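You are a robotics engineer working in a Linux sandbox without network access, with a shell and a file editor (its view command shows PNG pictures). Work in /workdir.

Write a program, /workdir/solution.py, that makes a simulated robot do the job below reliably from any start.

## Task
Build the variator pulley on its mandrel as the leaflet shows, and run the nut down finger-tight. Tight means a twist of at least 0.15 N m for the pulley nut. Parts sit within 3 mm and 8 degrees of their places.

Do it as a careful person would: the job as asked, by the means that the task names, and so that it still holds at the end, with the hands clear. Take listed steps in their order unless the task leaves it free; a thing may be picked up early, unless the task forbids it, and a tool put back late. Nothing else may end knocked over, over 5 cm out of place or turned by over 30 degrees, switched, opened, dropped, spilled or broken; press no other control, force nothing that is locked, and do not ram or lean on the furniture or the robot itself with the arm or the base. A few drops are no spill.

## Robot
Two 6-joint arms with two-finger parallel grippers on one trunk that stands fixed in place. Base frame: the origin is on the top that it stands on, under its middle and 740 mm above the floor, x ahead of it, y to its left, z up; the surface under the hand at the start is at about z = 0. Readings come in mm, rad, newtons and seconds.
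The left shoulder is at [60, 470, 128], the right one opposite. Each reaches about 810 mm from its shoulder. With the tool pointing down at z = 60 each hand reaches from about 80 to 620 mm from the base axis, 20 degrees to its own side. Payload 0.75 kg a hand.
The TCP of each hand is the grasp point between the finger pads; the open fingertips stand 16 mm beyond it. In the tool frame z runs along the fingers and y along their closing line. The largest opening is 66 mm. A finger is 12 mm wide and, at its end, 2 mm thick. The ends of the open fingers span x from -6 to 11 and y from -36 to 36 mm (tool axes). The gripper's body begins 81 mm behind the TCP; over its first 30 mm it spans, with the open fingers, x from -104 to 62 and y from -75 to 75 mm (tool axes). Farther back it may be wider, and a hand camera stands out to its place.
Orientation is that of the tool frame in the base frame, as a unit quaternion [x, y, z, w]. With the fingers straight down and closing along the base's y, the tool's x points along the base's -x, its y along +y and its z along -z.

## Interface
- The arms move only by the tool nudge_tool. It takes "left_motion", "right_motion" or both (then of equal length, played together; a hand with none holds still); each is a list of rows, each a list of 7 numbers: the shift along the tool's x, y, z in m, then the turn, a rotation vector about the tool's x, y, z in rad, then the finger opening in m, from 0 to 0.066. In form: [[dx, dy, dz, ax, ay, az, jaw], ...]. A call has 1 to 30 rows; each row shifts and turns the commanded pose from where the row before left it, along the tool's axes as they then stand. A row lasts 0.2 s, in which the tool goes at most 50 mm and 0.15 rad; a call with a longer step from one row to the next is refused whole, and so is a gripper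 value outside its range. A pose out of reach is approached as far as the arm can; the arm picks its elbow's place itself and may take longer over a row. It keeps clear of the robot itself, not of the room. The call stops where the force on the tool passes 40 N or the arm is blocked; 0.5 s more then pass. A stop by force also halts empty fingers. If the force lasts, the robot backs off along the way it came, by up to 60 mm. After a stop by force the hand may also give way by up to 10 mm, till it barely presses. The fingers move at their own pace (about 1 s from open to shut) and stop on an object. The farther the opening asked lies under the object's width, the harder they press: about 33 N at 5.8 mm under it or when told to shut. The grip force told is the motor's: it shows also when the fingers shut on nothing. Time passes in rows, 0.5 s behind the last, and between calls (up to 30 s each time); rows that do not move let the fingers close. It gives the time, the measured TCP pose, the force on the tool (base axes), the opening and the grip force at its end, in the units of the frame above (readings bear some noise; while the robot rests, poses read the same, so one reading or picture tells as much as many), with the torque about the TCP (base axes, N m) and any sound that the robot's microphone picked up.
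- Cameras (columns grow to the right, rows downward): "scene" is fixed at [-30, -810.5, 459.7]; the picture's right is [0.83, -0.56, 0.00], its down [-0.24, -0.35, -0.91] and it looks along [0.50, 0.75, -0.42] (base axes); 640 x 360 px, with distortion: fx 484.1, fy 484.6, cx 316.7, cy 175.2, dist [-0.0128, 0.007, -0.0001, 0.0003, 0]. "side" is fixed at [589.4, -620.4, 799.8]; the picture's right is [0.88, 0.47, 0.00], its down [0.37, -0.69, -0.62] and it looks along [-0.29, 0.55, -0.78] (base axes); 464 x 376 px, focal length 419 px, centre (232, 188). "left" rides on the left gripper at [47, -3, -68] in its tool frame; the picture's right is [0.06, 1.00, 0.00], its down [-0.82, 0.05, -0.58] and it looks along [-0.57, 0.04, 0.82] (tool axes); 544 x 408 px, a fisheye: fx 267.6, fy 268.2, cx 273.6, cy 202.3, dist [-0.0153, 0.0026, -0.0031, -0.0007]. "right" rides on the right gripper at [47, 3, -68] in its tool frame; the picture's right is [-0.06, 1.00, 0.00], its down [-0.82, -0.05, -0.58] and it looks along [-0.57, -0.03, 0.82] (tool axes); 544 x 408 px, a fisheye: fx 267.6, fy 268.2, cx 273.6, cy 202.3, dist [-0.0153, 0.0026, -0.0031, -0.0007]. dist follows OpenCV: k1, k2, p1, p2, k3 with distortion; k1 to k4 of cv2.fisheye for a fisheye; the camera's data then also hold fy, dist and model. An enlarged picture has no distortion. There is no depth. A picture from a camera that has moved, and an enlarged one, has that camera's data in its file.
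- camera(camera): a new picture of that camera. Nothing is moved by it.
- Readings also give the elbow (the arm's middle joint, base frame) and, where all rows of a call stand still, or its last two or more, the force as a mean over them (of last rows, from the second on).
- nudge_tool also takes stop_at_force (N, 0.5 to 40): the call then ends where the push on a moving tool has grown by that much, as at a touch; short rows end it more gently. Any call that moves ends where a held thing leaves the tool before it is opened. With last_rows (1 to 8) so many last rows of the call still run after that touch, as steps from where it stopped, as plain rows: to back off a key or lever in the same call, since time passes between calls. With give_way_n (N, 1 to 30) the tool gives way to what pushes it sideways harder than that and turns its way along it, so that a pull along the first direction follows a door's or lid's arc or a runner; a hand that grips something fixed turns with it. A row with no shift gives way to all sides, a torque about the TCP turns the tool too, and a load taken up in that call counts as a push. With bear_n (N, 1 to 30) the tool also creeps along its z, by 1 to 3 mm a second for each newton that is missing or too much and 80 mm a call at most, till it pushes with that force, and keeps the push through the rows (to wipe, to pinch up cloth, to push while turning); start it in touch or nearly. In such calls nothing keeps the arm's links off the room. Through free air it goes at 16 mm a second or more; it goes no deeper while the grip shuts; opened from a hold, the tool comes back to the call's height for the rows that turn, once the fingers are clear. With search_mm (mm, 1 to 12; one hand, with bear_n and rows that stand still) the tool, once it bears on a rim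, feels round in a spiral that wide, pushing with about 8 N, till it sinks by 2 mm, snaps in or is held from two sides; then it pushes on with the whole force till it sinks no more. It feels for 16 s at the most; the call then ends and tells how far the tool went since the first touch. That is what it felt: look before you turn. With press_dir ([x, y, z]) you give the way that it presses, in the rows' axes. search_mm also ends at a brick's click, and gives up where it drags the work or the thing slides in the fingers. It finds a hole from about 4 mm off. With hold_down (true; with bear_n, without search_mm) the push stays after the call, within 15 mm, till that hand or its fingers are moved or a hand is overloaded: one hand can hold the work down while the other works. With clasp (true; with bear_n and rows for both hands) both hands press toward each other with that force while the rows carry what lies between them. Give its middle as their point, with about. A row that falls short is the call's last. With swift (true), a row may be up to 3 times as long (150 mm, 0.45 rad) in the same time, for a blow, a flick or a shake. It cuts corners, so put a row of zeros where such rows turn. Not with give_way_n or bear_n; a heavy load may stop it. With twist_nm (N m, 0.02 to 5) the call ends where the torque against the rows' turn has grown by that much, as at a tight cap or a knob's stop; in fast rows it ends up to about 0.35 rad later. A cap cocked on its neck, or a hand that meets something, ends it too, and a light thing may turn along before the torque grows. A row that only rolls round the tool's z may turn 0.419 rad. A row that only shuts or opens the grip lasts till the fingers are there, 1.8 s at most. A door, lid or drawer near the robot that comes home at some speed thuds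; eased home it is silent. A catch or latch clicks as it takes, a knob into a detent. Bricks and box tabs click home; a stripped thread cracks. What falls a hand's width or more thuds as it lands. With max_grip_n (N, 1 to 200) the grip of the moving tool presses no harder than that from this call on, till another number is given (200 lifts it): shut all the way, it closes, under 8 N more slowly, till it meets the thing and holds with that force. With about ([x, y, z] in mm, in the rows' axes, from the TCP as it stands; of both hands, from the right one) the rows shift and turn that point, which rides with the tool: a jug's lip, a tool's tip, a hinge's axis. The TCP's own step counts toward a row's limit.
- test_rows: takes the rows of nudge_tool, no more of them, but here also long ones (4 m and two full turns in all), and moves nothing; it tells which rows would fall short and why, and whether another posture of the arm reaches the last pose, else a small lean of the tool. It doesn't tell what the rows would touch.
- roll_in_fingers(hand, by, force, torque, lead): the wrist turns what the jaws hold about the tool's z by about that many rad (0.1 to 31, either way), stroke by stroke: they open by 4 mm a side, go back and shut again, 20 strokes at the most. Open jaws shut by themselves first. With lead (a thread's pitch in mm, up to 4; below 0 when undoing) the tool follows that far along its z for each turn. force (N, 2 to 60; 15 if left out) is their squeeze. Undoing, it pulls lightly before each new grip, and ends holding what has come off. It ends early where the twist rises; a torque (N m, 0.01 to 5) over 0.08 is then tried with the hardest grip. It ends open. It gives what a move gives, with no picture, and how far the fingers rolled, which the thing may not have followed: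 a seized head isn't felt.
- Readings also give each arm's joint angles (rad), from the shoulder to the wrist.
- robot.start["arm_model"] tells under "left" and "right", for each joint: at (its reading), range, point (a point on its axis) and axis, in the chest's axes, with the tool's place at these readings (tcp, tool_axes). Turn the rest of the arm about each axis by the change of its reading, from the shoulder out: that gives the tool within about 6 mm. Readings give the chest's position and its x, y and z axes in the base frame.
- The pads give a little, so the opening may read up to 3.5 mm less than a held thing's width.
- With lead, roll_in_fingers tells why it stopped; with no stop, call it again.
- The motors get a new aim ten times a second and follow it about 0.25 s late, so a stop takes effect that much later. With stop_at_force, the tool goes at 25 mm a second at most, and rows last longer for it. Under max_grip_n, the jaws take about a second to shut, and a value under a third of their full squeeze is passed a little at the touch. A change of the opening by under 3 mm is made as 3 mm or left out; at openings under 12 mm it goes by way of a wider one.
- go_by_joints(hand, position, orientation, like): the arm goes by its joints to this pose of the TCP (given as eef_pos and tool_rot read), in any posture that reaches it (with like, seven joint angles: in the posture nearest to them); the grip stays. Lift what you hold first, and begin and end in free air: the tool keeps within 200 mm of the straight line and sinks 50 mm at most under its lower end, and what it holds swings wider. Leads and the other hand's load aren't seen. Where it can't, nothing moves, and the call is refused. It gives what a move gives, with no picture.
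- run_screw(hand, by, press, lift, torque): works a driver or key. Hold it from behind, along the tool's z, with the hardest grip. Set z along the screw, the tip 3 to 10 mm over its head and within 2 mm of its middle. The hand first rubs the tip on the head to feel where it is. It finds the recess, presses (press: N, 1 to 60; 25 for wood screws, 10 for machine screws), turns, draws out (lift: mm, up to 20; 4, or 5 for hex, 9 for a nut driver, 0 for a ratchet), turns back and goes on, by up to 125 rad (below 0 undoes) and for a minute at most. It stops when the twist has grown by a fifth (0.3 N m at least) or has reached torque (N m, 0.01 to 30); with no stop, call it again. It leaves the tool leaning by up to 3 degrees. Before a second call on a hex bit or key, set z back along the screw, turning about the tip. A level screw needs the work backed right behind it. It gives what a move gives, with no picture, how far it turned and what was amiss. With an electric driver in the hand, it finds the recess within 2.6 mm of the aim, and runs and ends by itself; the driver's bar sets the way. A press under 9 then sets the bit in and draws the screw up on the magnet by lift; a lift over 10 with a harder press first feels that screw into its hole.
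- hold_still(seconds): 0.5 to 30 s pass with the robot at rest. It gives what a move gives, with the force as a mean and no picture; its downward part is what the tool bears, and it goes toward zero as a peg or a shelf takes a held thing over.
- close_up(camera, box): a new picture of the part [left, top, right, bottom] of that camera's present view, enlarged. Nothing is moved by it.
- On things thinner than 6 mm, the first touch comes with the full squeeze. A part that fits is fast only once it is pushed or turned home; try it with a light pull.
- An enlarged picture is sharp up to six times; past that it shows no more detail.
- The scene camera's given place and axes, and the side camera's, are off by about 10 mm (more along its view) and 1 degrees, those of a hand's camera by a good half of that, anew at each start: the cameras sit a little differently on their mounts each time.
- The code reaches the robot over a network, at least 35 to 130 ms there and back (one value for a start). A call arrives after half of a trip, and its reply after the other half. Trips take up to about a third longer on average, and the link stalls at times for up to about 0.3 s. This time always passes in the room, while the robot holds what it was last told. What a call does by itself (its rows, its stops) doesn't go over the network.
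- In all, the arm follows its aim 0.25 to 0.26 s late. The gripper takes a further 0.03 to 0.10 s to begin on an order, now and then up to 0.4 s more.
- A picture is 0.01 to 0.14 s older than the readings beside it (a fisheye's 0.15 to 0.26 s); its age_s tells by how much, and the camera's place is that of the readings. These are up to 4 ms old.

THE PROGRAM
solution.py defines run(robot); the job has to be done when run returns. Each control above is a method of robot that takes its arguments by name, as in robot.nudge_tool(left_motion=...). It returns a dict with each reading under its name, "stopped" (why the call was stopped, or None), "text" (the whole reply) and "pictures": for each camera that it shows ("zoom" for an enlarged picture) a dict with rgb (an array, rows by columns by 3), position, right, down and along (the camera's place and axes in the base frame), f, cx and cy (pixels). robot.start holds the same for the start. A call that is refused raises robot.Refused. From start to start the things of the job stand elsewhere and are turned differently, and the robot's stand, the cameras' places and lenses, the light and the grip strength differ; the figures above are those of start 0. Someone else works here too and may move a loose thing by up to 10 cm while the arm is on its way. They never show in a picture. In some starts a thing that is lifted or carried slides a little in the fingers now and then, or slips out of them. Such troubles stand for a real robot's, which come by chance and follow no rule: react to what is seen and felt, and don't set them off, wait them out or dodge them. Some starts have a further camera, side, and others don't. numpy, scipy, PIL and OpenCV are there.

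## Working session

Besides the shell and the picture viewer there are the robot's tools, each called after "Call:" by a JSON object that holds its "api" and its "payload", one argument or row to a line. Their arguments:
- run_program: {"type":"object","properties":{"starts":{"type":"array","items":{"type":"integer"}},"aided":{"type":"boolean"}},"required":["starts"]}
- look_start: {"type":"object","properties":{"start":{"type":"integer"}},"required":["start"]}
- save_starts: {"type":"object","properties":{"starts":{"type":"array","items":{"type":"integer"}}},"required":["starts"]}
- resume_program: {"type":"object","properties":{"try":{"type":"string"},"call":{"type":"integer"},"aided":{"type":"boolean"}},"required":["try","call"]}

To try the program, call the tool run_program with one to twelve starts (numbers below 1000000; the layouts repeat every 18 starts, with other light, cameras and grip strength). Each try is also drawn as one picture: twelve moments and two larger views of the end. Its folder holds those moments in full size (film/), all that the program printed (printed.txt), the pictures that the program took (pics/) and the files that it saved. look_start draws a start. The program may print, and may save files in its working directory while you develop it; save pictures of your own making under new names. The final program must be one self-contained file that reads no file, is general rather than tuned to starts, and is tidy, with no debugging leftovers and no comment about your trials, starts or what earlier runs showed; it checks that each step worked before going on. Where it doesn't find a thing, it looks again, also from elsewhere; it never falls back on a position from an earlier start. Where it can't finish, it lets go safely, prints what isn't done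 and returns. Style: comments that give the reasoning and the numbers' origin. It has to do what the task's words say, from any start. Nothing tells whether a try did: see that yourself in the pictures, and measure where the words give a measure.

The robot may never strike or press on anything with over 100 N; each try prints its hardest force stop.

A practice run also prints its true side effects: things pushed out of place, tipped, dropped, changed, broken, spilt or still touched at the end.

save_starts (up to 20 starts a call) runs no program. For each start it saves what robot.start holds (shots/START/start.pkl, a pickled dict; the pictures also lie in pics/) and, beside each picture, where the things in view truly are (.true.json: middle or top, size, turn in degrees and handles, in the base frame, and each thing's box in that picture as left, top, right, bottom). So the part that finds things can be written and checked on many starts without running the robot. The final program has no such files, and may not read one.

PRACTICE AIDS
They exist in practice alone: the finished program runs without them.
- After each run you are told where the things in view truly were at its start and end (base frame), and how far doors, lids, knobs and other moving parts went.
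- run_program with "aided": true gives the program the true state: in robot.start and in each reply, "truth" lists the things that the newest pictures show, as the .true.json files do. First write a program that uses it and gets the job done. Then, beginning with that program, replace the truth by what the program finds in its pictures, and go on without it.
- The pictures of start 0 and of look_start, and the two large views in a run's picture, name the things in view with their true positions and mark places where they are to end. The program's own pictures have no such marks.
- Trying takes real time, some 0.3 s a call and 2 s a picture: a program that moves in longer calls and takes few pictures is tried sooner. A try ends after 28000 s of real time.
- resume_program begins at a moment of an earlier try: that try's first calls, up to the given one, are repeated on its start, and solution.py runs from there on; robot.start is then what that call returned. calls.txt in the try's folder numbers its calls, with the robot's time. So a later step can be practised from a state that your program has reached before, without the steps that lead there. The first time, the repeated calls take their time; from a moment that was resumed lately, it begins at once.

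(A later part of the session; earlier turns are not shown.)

Call:
{"api": "run_program", "payload": {
  "starts": [7,43]
}}

```text
start 7: the program ran to its end; ended at 98 s after 57 calls; force stops 0; side effects: none; picture: runs/037_start7/film.png
truly, at the start (base frame, mm): steel bush middle [332.0, 207.0, 17.0], turned -57.0 degrees; sliding pulley face middle [208.0, 309.0, 19.0], turned 175.0 degrees; ramp plate middle [377.0, 472.0, 5.0], turned 92.0 degrees; roller weight middle [141.0, -70.0, 17.0], turned -90.0 degrees; roller weight middle [141.0, -115.0, 17.0], turned -90.0 degrees; roller weight middle [141.0, -160.0, 17.0], turned -90.0 degrees; roller weight middle [179.0, -70.0, 17.0], turned -90.0 degrees; roller weight middle [179.0, -115.0, 17.0], turned -90.0 degrees; roller weight middle [179.0, -160.0, 17.0], turned -90.0 degrees; slide guide middle [106.0, 79.0, 10.0], turned 28.0 degrees; slide guide middle [346.0, -212.0, 10.0], turned 96.0 degrees; slide guide middle [-45.0, -60.0, 10.0], turned 108.0 degrees; thick washer middle [267.0, -194.0, 18.0], turned -90.0 degrees; pulley nut middle [327.0, -40.0, 7.0], turned -60.0 degrees; leaflet middle [471.0, 30.0, 133.0], turned -89.0 degrees
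truly, at the end (base frame, mm): steel bush middle [332.0, 207.0, 17.0], turned -57.0 degrees; sliding pulley face middle [208.0, 309.0, 19.0], turned 175.0 degrees; ramp plate middle [377.0, 472.0, 5.0], turned 92.0 degrees; roller weight middle [141.0, -70.0, 17.0], turned -90.0 degrees; roller weight middle [141.0, -115.0, 17.0], turned -90.0 degrees; roller weight middle [141.0, -160.0, 17.0], turned -90.0 degrees; roller weight middle [179.0, -70.0, 17.0], turned -90.0 degrees; roller weight middle [179.0, -115.0, 17.0], turned -90.0 degrees; roller weight middle [179.0, -160.0, 17.0], turned -90.0 degrees; slide guide middle [106.0, 79.0, 10.0], turned 28.0 degrees; slide guide middle [346.0, -212.0, 10.0], turned 96.0 degrees; slide guide middle [-45.0, -60.0, 10.0], turned 108.0 degrees; thick washer middle [267.0, -194.0, 18.0], turned -90.0 degrees; pulley nut middle [327.0, -40.0, 7.0], turned -60.0 degrees

start 43: the program ran to its end; ended at 78 s after 35 calls; force stops 0; side effects: none; picture: runs/037_start43/film.png
truly, at the start (base frame, mm): steel bush middle [332.0, 207.0, 17.0], turned -57.0 degrees; sliding pulley face middle [208.0, 309.0, 19.0], turned 175.0 degrees; ramp plate middle [377.0, 472.0, 5.0], turned 92.0 degrees; roller weight middle [141.0, -70.0, 17.0], turned -90.0 degrees; roller weight middle [141.0, -115.0, 17.0], turned -90.0 degrees; roller weight middle [141.0, -160.0, 17.0], turned -90.0 degrees; roller weight middle [179.0, -70.0, 17.0], turned -90.0 degrees; roller weight middle [179.0, -115.0, 17.0], turned -90.0 degrees; roller weight middle [179.0, -160.0, 17.0], turned -90.0 degrees; slide guide middle [106.0, 79.0, 10.0], turned 28.0 degrees; slide guide middle [346.0, -212.0, 10.0],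 turned 96.0 degrees; slide guide middle [-45.0, -60.0, 10.0], turned 108.0 degrees; thick washer middle [267.0, -194.0, 18.0], turned -90.0 degrees; pulley nut middle [327.0, -40.0, 7.0], turned -60.0 degrees; leaflet middle [471.0, 30.0, 133.0], turned -89.0 degrees
truly, at the end (base frame, mm): steel bush middle [332.0, 207.0, 17.0], turned -57.0 degrees; sliding pulley face middle [208.0, 309.0, 19.0], turned 175.0 degrees; ramp plate middle [377.0, 472.0, 5.0], turned 92.0 degrees; roller weight middle [141.0, -70.0, 17.0], turned -90.0 degrees; roller weight middle [141.0, -115.0, 17.0], turned -90.0 degrees; roller weight middle [141.0, -160.0, 17.0], turned -90.0 degrees; roller weight middle [179.0, -70.0, 17.0], turned -90.0 degrees; roller weight middle [179.0, -115.0, 17.0], turned -90.0 degrees; roller weight middle [179.0, -160.0, 17.0], turned -90.0 degrees; slide guide middle [106.0, 79.0, 10.0], turned 28.0 degrees; slide guide middle [346.0, -212.0, 10.0], turned 96.0 degrees; slide guide middle [-100.0, -19.0, 10.0], turned 110.0 degrees; thick washer middle [267.0, -194.0, 18.0], turned -90.0 degrees; pulley nut middle [327.0, -40.0, 7.0], turned -60.0 degrees
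```

```bash
cd /workdir && ls && wc -l src/*.py && cat mk.sh && for s in 7 43; do echo == $s; grep -v "creep\|\[k" runs/037_start$s/out.txt | tail -40; done
```

```text
a1.py
a2.py
arm.pkl
c1.py
c5.py
dev.py
e.py
e1.py
e2.py
e3.py
e4.py
ed.py
g1.py
l1.py
m2.py
m3.py
m4.py
m5.py
m6.py
mk.sh
mock.py
mont.py
old
p1.py
p2.py
p3.py
p4.py
pics
room.pkl
runs
s1.py
s2.py
s3.py
s4.py
s5.py
shots
show.sh
solution.py
src
start0
states
t.py
t1.py
t2.py
t3.py
t4.py
t5.py
t6.py
t7.py
tr.py
v
v1.py
v2.py
v3.py
v4.py
v5.py
x1.py
x2.py
x3.py
x4.py
x5.py
x6.py
y1.py
z1.py
z2.py
   216 src/a_geom.py
   232 src/b_view.py
   272 src/c_parts.py
    88 src/d_kin.py
   100 src/e_arm.py
   126 src/f_room.py
   258 src/g_hand.py
    63 src/h_calibrate.py
   125 src/i_chart.py
   192 src/j_lookout.py
   142 src/k_stack.py
   163 src/l_plan.py
    98 src/m_nut.py
   332 src/n_job.py
  2407 total
#!/bin/bash
cd /workdir; cat src/[a-y]_*.py "$@" > solution.py
== 7
survey [array([ 342.832, -211.45 ,    9.96 ]), array([99.861, 79.798, 10.747]), array([-50.063, -60.55 ,  10.589])] [ 0.489  0.416 -0.433 -1.044  1.389  2.787]
GUIDE [-50.063 -60.55   10.589] [0.006 0.001 1.   ] inf
rake right [-50.063 -60.55   10.589] at [-43.5 -62.6  20.6] lean 67.00000000004864 az 160.0 [ 30.782 -84.572   0.   ] [ 1.332  0.48   2.112  1.468  1.146 -2.591] [-0.301 -0.954  0.003  0.954 -0.301 -0.006  0.006  0.001  1.   ]
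  REACH [ 1.331  0.453  2.099  1.467  1.151 -2.573] [('right hand out of reach, approached as far as the arm can', "row 1 (row 1: the arm would meet the robot's body; short by 6.0 mm and 0.017 rad)")]
SETBACK the right hand was stopped: out of reach
examine [-54. -62.   0.] 22 [('slide guide', 0.82, 123), ('slide guide', 0.82, 122), ('slide guide', 0.64, 79)]
GUIDE [-49.966 -60.789  10.418] [0.002 0.001 1.   ] inf
rake right [-49.966 -60.789  10.418] at [-43.5 -62.8  20.4] lean 67.00000000004864 az 158.0 [ 30.782 -84.572   0.   ] [ 1.335  0.468  2.14   1.506  1.125 -2.606] [-0.3   -0.954  0.001  0.954 -0.3   -0.002  0.002  0.001  1.   ]
SETBACK there is no clear way
examine [-54. -60.   0.] 24 [('slide guide', 0.82, 125), ('slide guide', 0.82, 125), ('slide guide', 0.63, 77)]
GUIDE [-50.222 -60.544  10.716] [0.003 0.002 1.   ] inf
rake right [-50.222 -60.544  10.716] at [-43.7 -62.6  20.7] lean 68.00000000004631 az 158.0 [ 30.782 -84.572   0.   ] [ 1.331  0.477  2.139  1.517  1.141 -2.62 ] [-0.299 -0.954  0.003  0.954 -0.299 -0.002  0.003  0.002  1.   ]
  REACH [ 1.334  0.423  2.132  1.507  1.142 -2.573] [('right hand out of reach, approached as far as the arm can', "row 2 (row 2: the arm would meet the robot's body; short by 4.0 mm and 0.0 rad)")]
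SETBACK the right hand was stopped: out of reach
== 43
survey [array([ 343.161, -212.058,    9.828]), array([102.025,  79.207,  10.528]), array([-49.164, -60.988,  10.906])] [ 0.435  0.375 -0.411 -1.102  1.414  2.826]
GUIDE [-49.164 -60.988  10.906] [0.008 0.005 1.   ] inf
rake right [-49.164 -60.988  10.906] at [-42.6 -63.   20.8] lean 66.00000000005103 az 160.0 [ 45.    -77.942   0.   ] [ 1.335  0.47   2.113  1.455  1.131 -2.577] [-0.298 -0.954  0.007  0.954 -0.298 -0.006  0.008  0.005  1.   ]
SETBACK there is no clear way
examine [-54. -62.   0.] 24 [('slide guide', 0.82, 123), ('slide guide', 0.82, 123), ('slide guide', 0.63, 77)]
GUIDE [-49.995 -60.861  10.163] [-0.001 -0.     1.   ] inf
rake right [-49.995 -60.861  10.163] at [-43.5 -62.8  20.2] lean 68.00000000004631 az 156.0 [ 45.    -77.942   0.   ] [ 1.334  0.467  2.167  1.558  1.121 -2.639] [-0.3   -0.954 -0.     0.954 -0.3    0.001 -0.001 -0.     1.   ]
  REACH [ 1.335  0.434  2.155  1.551  1.124 -2.607] [('right hand out of reach, approached as far as the arm can', "row 1 (row 1: the arm would meet the robot's body; short by 4.0 mm and 0.0 rad)")]
SETBACK the right hand was stopped: out of reach
examine [114. -44.   0.] 12 [('slide guide', 0.27, -47)]
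```

```bash
cd /workdir && cat src/l_plan.py src/n_job.py
```

```text
# --------------------------------------------------------------------------
# Choosing hand and grip. Where no grip does for both picking up and building
# in, the part is set down on the way, to change hands or to be turned.
# --------------------------------------------------------------------------

SNUG = 4            # mm by which the fingers open wider than the part where room is short
SLACK = 2           # mm that the fingers may come to rest higher than planned
HOVER = 25          # mm above a part, or above its place, at which the hand stops to look
CROWDED = 105       # mm from the mandrel, within which the sliding face may stand in the fingers' way
STOP_COST = 4.0     # setting a part down is worth as much as leaning the hand by 60 degrees once
SEAT_WEIGHT = 3     # building in is finer work than picking up

# Where no grip has room, the fingers come askew, round their own line or leaning sideways, and open
# wider; and the gripper's body may come closer to things by some leeway.
Skew = collections.namedtuple('Skew', 'turn wider leeway cost')
SQUARE = Skew(np.eye(4), 0, 0, 0)
SKEWS = [Skew(turned(X * lean * DEG, TIP[:3, 3]) @ turned(TIP[:3, 2] * yaw * DEG, TIP[:3, 3]),
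              round(abs(lean) / 5 + min(abs(yaw), 25) / 5), 4, 2 + abs(lean) / 5 + abs(yaw) / 15)
         for lean in (0, -15, 15) for yaw in (0, -15, 15, -30, 30)]

RAKE = 90           # mm by which a part is drawn in
EASY_PLACE = np.array([260, 250, 0])     # in the middle of the left hand's reach
BODY_SPARE = 1      # the corners of the gripper's boxes lie at least that far out in the air
FINGER_EDGE = finger_ring(0, 0, 0)[1]   # the lower edge of the shut fingers' ends, when the camera is below them
RAKE_TURNS = np.array([spin(Z, way * DEG) @ spin(Y, -lean * DEG) @ DOWN for way in range(0, 360, 2) for lean in range(20, 75)])

# The cost of the whole way, the part's pose to go by, and the number of the grip.
Pick = collections.namedtuple('Pick', 'cost plan hand placement grip skew')


class Plan:
    def __init__(self, hands, room, part, seat, entry):
        self.hands, self.room, self.part, self.kind, self.seat, self.entry = hands, room, part, part.kind, seat, entry
        self.heights = room.heights(part)

    def efforts(self, hand, places, grips, widths, rise=0, leeway=0):
        """Cost of holding the part at each place, in each of its like poses, with each grip."""
        tools = places[:, None, None] @ self.kind.symmetries[:, None] @ grips
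        cost = np.full(tools.shape[:3], np.inf)
        sane = (tools[..., 2, 2] < -0.45) & (abs(tools[..., 2, 1]) < 0.3)    # from above, closing about level
        cost[sane] = np.maximum(hand.chain.strain(tools[sane]), hand.chain.strain(raised(tools[sane], rise + 6)))
        # Higher up the hand may lean where the arm is too short, but no joint may come to its end.
        hover = hand.chain.inverse(raised(tools[sane], max(rise + 20, HOVER + self.kind.radius)))
        cost[sane] += np.where(hand.chain.allows(hover) | np.isnan(hover[:, ELBOW]), 0, np.inf)
        for width in set(widths):
            free = np.isfinite(cost) & (widths == width)
            if free.any():
                tight = self.heights.hand_overlap(tools[free], width + SNUG, TIGHT, leeway)
                roomy = self.heights.hand_overlap(tools[free], width + self.kind.spare, ROOMY)
                cost[free] += np.where(tight <= SLACK, 0.3 * tight.clip(0) + 0.06 * roomy.clip(0, 10), np.inf)
        for failed in hand.failures:
            cost += 3.0 * ((np.linalg.norm(tools[..., :3, 3] - failed[:3, 3], axis=-1) < 20)
                           & (np.sum(tools[..., :3, :3] * failed[:3, :3], axis=(-1, -2)) > 1 + 2 * math.cos(25 * DEG)))
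        return cost

    def for_all_grips(self, places, rise=0, skew=SQUARE):
        grips, widths = self.kind.grips @ skew.turn, self.kind.widths + skew.wider
        return np.array([self.efforts(hand, places, grips, widths, rise, skew.leeway) for hand in self.hands])

    def direct(self):
        """Cost of building the part in, by hand and grip."""
        cost = SEAT_WEIGHT * self.for_all_grips(self.seat[None], self.entry).min(axis=(1, 2))
        cost[:, self.kind.final:] = np.inf
        return cost

    def room_at(self, points):
        """How much bare table the part would have round it at some points."""
        clear = cv2.distanceTransform(np.uint8(self.heights.maps[0] < 1), cv2.DIST_L2, 5)
        return clear[cells_of(points)] - self.kind.radius

    def free_spots(self):
        """Places on the bare table, the best first; closest together where both hands reach."""
        grid = np.array(list(itertools.product(range(130, 480, 10), range(-340, 341, 10), [0])))
        room = self.room_at(grid)
        room[np.linalg.norm(grid - self.room.mandrel.pose[:3, 3], axis=1) < CROWDED] = 0
        reach = np.max([np.linalg.norm(grid - hand.chain.shoulder, axis=1) for hand in self.hands], axis=0)
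        spots = []
        for i in np.argsort(reach - 2 * np.minimum(room, 40)):
            if room[i] > 8 and all(norm(grid[i] - spot) > 45 + 0.4 * abs(spot[1]) for spot in spots):
                spots.append(grid[i])
        return spots

    def stops(self):
        """Poses on the table, what it costs from each of them on, and what it costs on from each hand and grip."""
        kind = self.kind
        places = np.concatenate([np.zeros((0, 4, 4))] + [kind.resting(up, spot, 30 * DEG) for spot in self.free_spots()
                                                         for up in kind.rests[:kind.steady]])
        there, onward = self.for_all_grips(places).min(axis=2), self.direct
        for _ in range(4):
            values = STOP_COST + (there + onward[:, None]).min(axis=(0, 2))
            onward = np.minimum(onward, (there + values[:, None]).min(axis=1, initial=np.inf))
        return places, values, onward

    def first_grip(self, indirect, skew=SQUARE):
        """The cheapest way to begin, straight to the seat or by way of the table."""
        cost = self.for_all_grips(self.part.pose[None], skew=skew)[:, 0] + (self.stops[2] if indirect else self.direct)[:, None]
        cost += np.array([0.3 * hand.parked for hand in self.hands])[:, None, None]
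        hand, same, grip = np.unravel_index(cost.argmin(), cost.shape)
        return Pick(cost.min() + skew.cost, self, self.hands[hand], self.part.pose @ self.kind.symmetries[same], grip, skew)

    def rakes(self):
        """Ways to draw the part to where it can be gripped, the best first: hand, tool pose on its top, and shift."""
        shifts = np.array([polar(RAKE, a * DEG) for a in range(0, 360, 10)])
        shares = np.linspace(0, 1, 10)
        room = self.room_at(self.part.middle + shares[:, None, None] * shifts)
        # It may topple on the way, so the way leads away from whatever is near.
        free = np.all(room >= np.minimum(room[0] + 0.4 * RAKE * shares[:, None], 25), axis=0) & (room[0] > 0)
        gain = free * (shifts @ (EASY_PLACE * (1, np.sign(self.part.middle[1]), 1) - self.part.middle))
        if gain.max() <= 0:
            return
        shift, corners = shifts[gain.argmax()], apply(self.part.pose, self.kind.corners)
        top = corners[corners[:, 2] > corners[:, 2].max() - 1.5]
        middle = top.mean(axis=0)
        points = middle + np.multiply.outer([0, 0.35, 0.7], top[::math.ceil(len(top) / 8)] - middle).reshape(-1, 3)
        points = np.unique(points.round(1), axis=0)
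        tools = (pose(points[:, None], RAKE_TURNS) @ pose(-FINGER_EDGE)).reshape(-1, 4, 4)
        cost = (np.linalg.norm(points - middle, axis=1)[:, None] + 10 * np.arccos(-RAKE_TURNS[:, 2, 2])).ravel()
        for hand in self.hands:
            usable = np.flatnonzero(hand.chain.allows(hand.chain.inverse(tools), 0.25))
            for stage in (np.eye(4), pose(shift)):
                usable = usable[(self.heights.overlap(stage @ tools[usable], finger_points(0), ROOMY) <= ROOMY)
                                & (self.heights.overlap(stage @ tools[usable], BODY, TIGHT) <= BODY_SPARE)]
            yield from ((hand, tools[i], shift) for i in usable[np.argsort(cost[usable])])

    def as_held(self, hand, places, rise=0):
        """Cost of taking the part, as it is really held, to each place in each of its like poses."""
        return self.efforts(hand, places, inv(hand.hold)[None], self.kind.widths[[hand.grip]], rise)[..., 0]

    def best_stop(self, hand, values):
        """The cost and the pose of the best place to set the held part down, given the cost on from each."""
        places = self.stops[0]
        cost = self.as_held(hand, places) + np.reshape(values, (-1, 1))
        if cost.min(initial=np.inf) == np.inf:
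            return np.inf, None
        stop, same = np.unravel_index(cost.argmin(), cost.shape)
        return cost.min(), places[stop] @ self.kind.symmetries[same]

    def any_stop(self, hand):
        """Somewhere to put the held part; if it can't be stood on a face, then as it hangs."""
        cost, place = self.best_stop(hand, 0)
        if cost < np.inf:
            return place
        place = hand.tool @ hand.hold
        corners = apply(place, self.kind.corners)
        places = pose(self.free_spots() - np.r_[corners[:, :2].mean(axis=0), corners[:, 2].min()]) @ place
        return places[np.argmin(self.as_held(hand, places)[:, 0].clip(0, 99) + 0.3 * np.arange(len(places)))]

    def destination(self, hand, regrip):
        """Where to take the held part, and whether that is its seat."""
        cost = SEAT_WEIGHT * self.as_held(hand, self.seat[None], self.entry)[0]
        if regrip or hand.grip >= self.kind.final:
            cost += np.inf
        if cost.min() > STOP_COST:
            by_stop, place = self.best_stop(hand, self.stops[1])
            if by_stop < cost.min():
                return place, False
        if cost.min() == np.inf:
            return self.any_stop(hand), False
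        return self.seat @ self.kind.symmetries[cost.argmin()], True


# --------------------------------------------------------------------------
# The job.
# --------------------------------------------------------------------------

ATTEMPTS = 16       # at one seat; setting a part down on the way, and looking for it, count as one each
MISSES = 2          # with one grip, before the part is set down to be taken anew
STROKES = 36        # at the nut, which needs about a dozen


class GivenUp(Exception):
    """Nothing is left to try."""


class Job:
    def __init__(self, robot):
        self.hands = [Hand(robot, 'left'), Hand(robot, 'right')]
        self.room = Room([hand.chain for hand in self.hands])
        for hand, other in zip(self.hands, self.hands[::-1]):
            hand.room, hand.other = self.room, other
        self.lookout, self.stack = Lookout(self.hands, self.room), None
        self.last_seen = None       # where a part went missing
        self.misses = 0             # how often the part in the hand has failed to go in
        self.turns_left = 3         # of the whole pulley, back to how the leaflet draws it

    def run(self):
        self.lookout.survey()
        self.stack = Stack(self.room)
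        say('survey', self.hands[0].reply['t'], [(p.kind.name, p.middle) for p in self.room.parts], self.room.mandrel.pose[:3, 3], [h.chain.offsets / DEG for h in self.hands])  # DBG
        pickle.dump(dict(ground=cv2.imencode('.png', np.uint16(self.room.ground * 10))[1], things=[(p.kind.name, p.pose) for p in self.room.things()], offsets=[h.chain.offsets for h in self.hands]), open('room.pkl', 'wb'))  # DBG
        runner, attempts = NutRunner(self.hands, self.stack), collections.Counter()
        while runner.stage:
            seat = next(iter(self.stack.empty_seats()), None)
            attempts[seat] += 1
            if attempts[seat] > (ATTEMPTS if seat else STROKES):
                raise GivenUp(f'the {seat.kind.name} could not be built in' if seat else 'the nut could not be tightened')
            try:
                if seat:
                    self.advance(seat)
                else:
                    runner.stage()
            except Setback as setback:
                print(f'{(seat.kind if seat else NUT).name}: {setback}')
                say('SETBACK', setback)  # DBG
                self.recover()
        print(f'The pulley is built, and the nut is down and tight with about {runner.twist:.2f} N m.')
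        say('DONE', round(runner.twist, 2), round(runner.gap, 2))  # DBG

    def advance(self, seat):
        """Do the next thing that a seat needs."""
        hand = next((hand for hand in self.hands if hand.load), None)
        if hand:
            self.deliver(hand, seat)
        elif self.last_seen is not None or not self.room.loose(seat.kind):
            self.search(seat.kind)
        elif seat.kind is WASHER and abs(self.stack.askew) > MOST_ASKEW and self.turns_left:
            self.turns_left -= 1
            self.turn_back()
        elif (pick := self.choose(seat)).cost < np.inf:
            self.deliver(self.take(pick), seat)
        else:
            self.draw_in(pick.plan)

    def recover(self):
        """Take note of a part that has left the fingers, and lift the hands clear."""
        for hand in self.hands:
            if not hand.parked:
                hand.resynchronise()
                if hand.load and hand.set_fingers(0) < 1:
                    self.abandon(hand)
                with contextlib.suppress(Setback):
                    hand.move(raised(hand.tool, np.clip(170 - hand.tool[2, 3], 10, 50)))

    def withdraw(self):
        """Put down what is still held, and take the hands away from the work."""
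        for hand in sorted(self.hands, key=lambda hand: not hand.load):
            for attempt in range(6):
                try:
                    if hand.load and attempt < 3:
                        self.set_down(hand, self.plan(hand.load).any_stop(hand))
                    elif hand.load:
                        corners = apply(hand.hold, hand.load.kind.corners)
                        self.let_down(hand, raised(hand.tool, self.room.heights(hand.load).overlap(hand.tool[None], corners, TIGHT)[0]))
                    hand.park()
                    break
                except Setback:
                    self.recover()

    def lose(self, part, place):
        self.room.parts.remove(part)
        self.last_seen = place

    def abandon(self, hand):
        """Open the hand, and count its part as missing."""
        self.lose(hand.load, hand.tool[:3, 3])
        hand.set_fingers(max(hand.load.kind.widths[hand.grip], hand.read('grip_width')) + 2 * SNUG)
        hand.load = None

    def search(self, kind):
        """Look for a missing part: first round the place where it was last, then everywhere."""
        near, self.last_seen = self.last_seen, None
        say('search', kind.name, near)  # DBG
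        if near is not None:
            if self.stack.distance(near) < 70:
                self.search_stack(kind)
            self.lookout.search_round(kind, near)
        for y in (220, 140, 320):
            if kind in self.lookout.missing() and not self.room.loose(kind):
                self.lookout.sweep(self.lookout.chart_table(y))
                self.search_stack(kind)
        if kind in self.lookout.missing() and not self.room.loose(kind):
            raise GivenUp(f'no {kind.name} was found')

    def search_stack(self, kind):
        """A part that is lost over the pulley may have fallen into a seat, or lie on top."""
        stack, sides = self.stack, []
        for slant in (10, 35):
            if kind in self.lookout.missing():
                with contextlib.suppress(Setback):
                    view = stack.look(self.lookout.visit(stack.middle, 190, slant, sides))
                    sides.append(unit(stack.middle - view.eye))
                    if not stack.adopt(view, kind):
                        self.lookout.find_on(view, kind, stack.perches(kind))

    def plan(self, part):
        seat = self.stack.empty_seats(part.kind)[0]
        return Plan(self.hands, self.room, part, self.stack.frame @ seat.pose, seat.entry)

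    def hemmed_in(self, seat):
        """A part beside the mandrel that is easier to move away now than to reach once this seat is filled."""
        for part in self.room.parts if seat.kind is FACE else ():
            if part.kind is not FACE and not part.seat and self.stack.distance(part.middle) < CROWDED:
                self.room.parts.append(Part(seat.kind, self.stack.frame @ seat.pose))
                later = self.plan(part).first_grip(True).cost
                self.room.parts.pop()
                if self.plan(part).first_grip(True).cost < later - 2 * STOP_COST:
                    return [part]
        return []

    def choose(self, seat):
        """The part to fetch for a seat, and how: straight if one can be, else by way of the table."""
        parts = self.room.loose(seat.kind)
        in_the_way = [part for part in parts if self.stack.distance(part.middle) < 56]
        plans = [self.plan(part) for part in in_the_way or self.hemmed_in(seat) or parts]
        picks = [plan.first_grip(False) for plan in plans]
        if min(pick.cost for pick in picks) > STOP_COST:
            for plan in plans[1:]:
                plan.stops = plans[0].stops     # they differ only in the little room that each part takes
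            picks += [plan.first_grip(True) for plan in plans]
        if min(pick.cost for pick in picks) > 3 * STOP_COST:
            picks += [plan.first_grip(True, skew) for plan in plans for skew in SKEWS]
        pick = min(picks, key=lambda pick: pick.cost)
        say('choose', pick.plan.kind.name, round(pick.cost, 1), pick.hand.side, pick.grip, 'skew', rotvec(pick.skew.turn) / DEG, pick.plan.part.middle, max(h.reply['t'] for h in self.hands))  # DBG
        return pick

    def draw_in(self, plan):
        """Draw a part that no grip reaches along the table, under the tips of the shut fingers."""
        part = plan.part
        self.lose(part, part.middle)    # whatever comes of it, the part needs a new look
        for hand, tool, shift in itertools.islice(plan.rakes(), 60):
            if hand.opening:
                hand.set_fingers(0)
            # The aims that overcome the joints' friction lie up to 2.5 mm aside.
            aside = [raised(tool, -3) @ pose(Y * y) for y in (0, -2.5, 2.5)]
            hover, *on_top = hand.chain.inverse(np.array([raised(tool, 2 * HOVER), *aside, pose(shift) @ tool]))
            if hand.would_follow([*np.linspace(hand.q, hover, 6), *on_top]):
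                say('rake', hand.side, part.middle, 'at', apply(tool, FINGER_EDGE), 'lean', angle_between(tool[:3, 2], -Z) / DEG, 'az', heading(tool[:, 2]) / DEG, shift, on_top[0] - hand.chain.offsets, part.pose[:3, :3].ravel())  # DBG
                hand.travel(raised(tool, 2 * HOVER))
                hand.creep(raised(tool, 4), 1)
                hand.sink(tool, 5)
                hand.rub(tool, np.linspace(0, 1, 31)[:, None] * shift)
                hand.rise(2 * HOVER)
                return
        raise Setback('no grip on it is within reach')

    def take(self, pick):
        _, plan, hand, placement, grip, skew = pick
        part, kind, width = plan.part, plan.kind, plan.kind.widths[grip]
        approach = kind.grips[grip] @ skew.turn
        tool = placement @ approach
        roomy = plan.heights.hand_overlap(tool[None], width + skew.wider + kind.spare, TIGHT, skew.leeway)[0] <= SLACK
        hand.opening = width + skew.wider + (kind.spare if roomy else SNUG)
        hand.failures.append(tool)      # until it has worked
        hand.travel(raised(tool, HOVER + kind.radius))
        view = hand.look(part.middle, kind.radius + 14)
        near = [thing for thing in self.room.things(part) if norm(thing.middle - part.middle) < thing.kind.radius + 70]
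        fit = best_fits(view, kind, [turned(Z * a * DEG, part.middle) @ placement for a in (0, -8, 8)],
                        [12, 12, 3, 3, 3, 8], 12, triangles_of(near), keep=2)[0]
        part.pose = kind.equivalent(fit.pose, placement)
        shift, turn = kind.mismatch(part.pose, placement)
        say('  hover', round(fit.match, 2), round(fit.support), difference(part.pose, placement) / [1, 1, 1, DEG, DEG, DEG])  # DBG
        keep('hover', view, [(kind.shape, fit.pose)])  # DBG
        say('  colour', round(view.coloured(kind, fit.pose, triangles_of(near)), 2))  # DBG
        if fit.match < 0.55 or shift > 8 or turn > 12 or not shows_colour(view, kind, fit.pose, triangles_of(near)):
            self.lose(part, apply(placement, kind.middle))
            raise Setback('it is not as it was')
        hand.close_on(part.pose @ approach, width, skew.wider)
        hand.load, hand.hold, hand.grip, self.misses = part, inv(hand.tool) @ part.pose, grip, 0
        hand.hold[1, 3] = inv(approach)[1, 3]       # the fingers centre it between them
        try:
            hand.move(raised(hand.tool, 30))
        except Setback:     # it has slipped out, or the fingers have caught what it lies on
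            self.abandon(hand)
            raise
        if not skew.wider or hand.read('grip_width') < width:
            hand.hold = skew.turn @ hand.hold       # and as a rule they turn it square, once it hangs free
        else:
            self.misses = MISSES
        hand.failures.pop()
        hand.inspect_load()
        return hand

    def deliver(self, hand, seat):
        """Take the held part to its seat, or to the table if it needs another grip or its turn hasn't come."""
        goal, final = self.plan(hand.load).destination(hand, self.misses >= MISSES or hand.load.kind is not seat.kind)
        say('deliver', hand.side, final, goal[:3, 3], 'lean %.0f' % (angle_between((goal @ inv(hand.hold))[:3, 2], -Z) / DEG))  # DBG
        hand.failures.append(goal @ inv(hand.hold))
        self.misses += 1
        if final:
            self.build_in(hand, seat, inv(self.stack.frame) @ goal)
        else:
            self.set_down(hand, goal)
        hand.failures.pop()

    def let_go(self, hand, placement, rise):
        part, hand.load = hand.load, None
        part.pose = placement
        hand.set_fingers(hand.read('grip_width') + SNUG + 2.5)      # the pads give 1.5 mm of that
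        hand.rise(rise)

    def set_down(self, hand, goal):
        hand.travel(raised(goal @ inv(hand.hold), HOVER))
        if hand.inspect_load():
            tool = goal @ inv(hand.hold)
            hand.creep(raised(tool, 3), 1.5)
            if hand.sink(tool, 4.5) > 4:
                raise Setback('something is in the way')
            self.let_go(hand, goal, HOVER)
        else:
            self.let_down(hand, goal @ inv(hand.hold))

    def let_down(self, hand, tool):
        """However a part lies in the fingers, it is safe to let go of once it touches."""
        hand.sink(tool, 15)
        self.abandon(hand)
        hand.rise(2 * HOVER)

    def look_past_load(self, hand, hover, height):
        """Find the stack from as near a pose as the held part allows."""
        tip = apply(self.stack.frame, hexagon(9, TIP_Z))
        back, aside = unit(np.cross(Z, hover[:3, 1])), unit(hover[:3, 1] * (1, 1, 0))
        shifts = [back * b + aside * a for b in (0, -12, 12, -24, 24) for a in (0, -40, 40, -70, 70, -100, 100)]
        tools = pose(np.array(shifts)) @ hover
        free = hand.chain.allows(np.array([hand.chain.reaching(tool) for tool in tools]), 2)
        heights = self.room.heights(hand.load)
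        free &= heights.hand_overlap(tools, hand.read('grip_width'), 2 * ROOMY) <= 0
        free &= heights.overlap(tools, apply(hand.hold, hand.load.kind.corners), 2 * ROOMY) <= 0
        cost = [norm(shift) - 150 * hand.would_see(hand.chain.forward(hand.chain.reaching(tool)), tip) + 300 * (not ok)
                for shift, tool, ok in zip(shifts, tools, free)]
        hand.travel(tools[np.argmin(cost)])
        self.stack.locate(self.stack.look(hand), height, apply(hand.tool @ hand.hold, hand.load.kind.shape.triangles))

    def build_in(self, hand, seat, placement):
        """Lower the held part into its seat, where it is to lie like that in the stack's frame."""
        part, stack = hand.load, self.stack
        foot = apply(placement, part.kind.corners)[:, 2].min()
        clear = TIP_Z + 16 - foot

        def seated():
            return stack.frame @ placement @ inv(hand.hold)

        self.look_past_load(hand, raised(seated(), clear), foot + seat.entry)
        hand.move(raised(seated(), clear))
        if not hand.inspect_load():
            raise Setback('it cannot be made out in the fingers')
        tool = seated()
        hand.creep(raised(tool, seat.entry + 2), 0.5)
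        left = hand.sink(tool, 3)
        for size in (2, 3, 4):      # a part that stands on an edge is rubbed about till it finds its opening
            if left > 2.2:
                # A guide is only moved toward its rib, which stops it over the notch; sideways it would drag the plate round.
                outward = (stack.frame @ placement)[:3, 0]
                hand.rub(tool, [size * math.sin(a) * -outward if part.kind is GUIDE else polar(size, a)
                                for a in np.arange(1, 9) * 45 * DEG] + [np.zeros(3)])
                left = hand.sink(tool, 3)
        if left > 2.2:
            hand.move(raised(tool, clear))
            raise Setback(f'it stuck {left:.0f} mm above its seat')
        self.let_go(hand, stack.frame @ placement, max(TIP_Z + 30 - hand.tool[2, 3], 30))
        stack.put(part, seat, placement)
        self.verify(hand, part)

    def turn_back(self):
        """The pulley spins freely, and each part that goes in nudges it round. Turn it back by the plate's hub."""
        stack, plate = self.stack, self.room.built(PLATE)[0]
        _, _, hand, placement, grip, _ = Plan(self.hands, self.room, plate, plate.pose, 0).first_grip(False)
        on_hub = inv(stack.frame) @ placement @ PLATE.grips[grip]
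        hand.opening = PLATE.widths[grip] + PLATE.spare
        hand.travel(raised(stack.frame @ on_hub, 2 * HOVER))
        stack.locate(stack.look(hand), WASHER_Z)
        say('turn back', round(stack.askew / DEG, 1))  # DBG
        with hand.gripping(stack.frame @ on_hub, PLATE.widths[grip]):
            hand.move(turned(-Z * stack.askew, stack.middle) @ hand.tool)
        hand.rise(2 * HOVER)
        stack.locate(stack.look(hand), WASHER_Z)
        say('turned back', round(stack.askew / DEG, 1))  # DBG

    def verify(self, hand, part):
        """See that a part is in its seat: from where the hand is, and if that isn't clear, from two other sides."""
        sides = []
        for attempt in range(3):
            with contextlib.suppress(Setback):
                if attempt:
                    hand = self.lookout.visit(part.middle, 170, 25, sides)
                sides.append(unit(part.middle - hand.camera[:3, 3]))
                if self.stack.confirms(self.stack.look(hand), part):
                    return
        self.lose(part, part.middle)
        raise Setback('it is not in its seat')


def run(robot):
    job = Job(robot)
    try:
        job.run()
    except (GivenUp, Setback, robot.Refused) as reason:
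        left = collections.Counter(seat.kind.name for seat in (job.stack.empty_seats() if job.stack else SEATS))
        print(f'Not done: {reason}. Still to do:', *(f'{n} x {name},' for name, n in left.items()), 'tightening the nut.')
        say('NOT DONE', reason)  # DBG
    job.withdraw()
    pickle.dump(ARMLOG, open('arm.pkl', 'wb'))  # DBG
```

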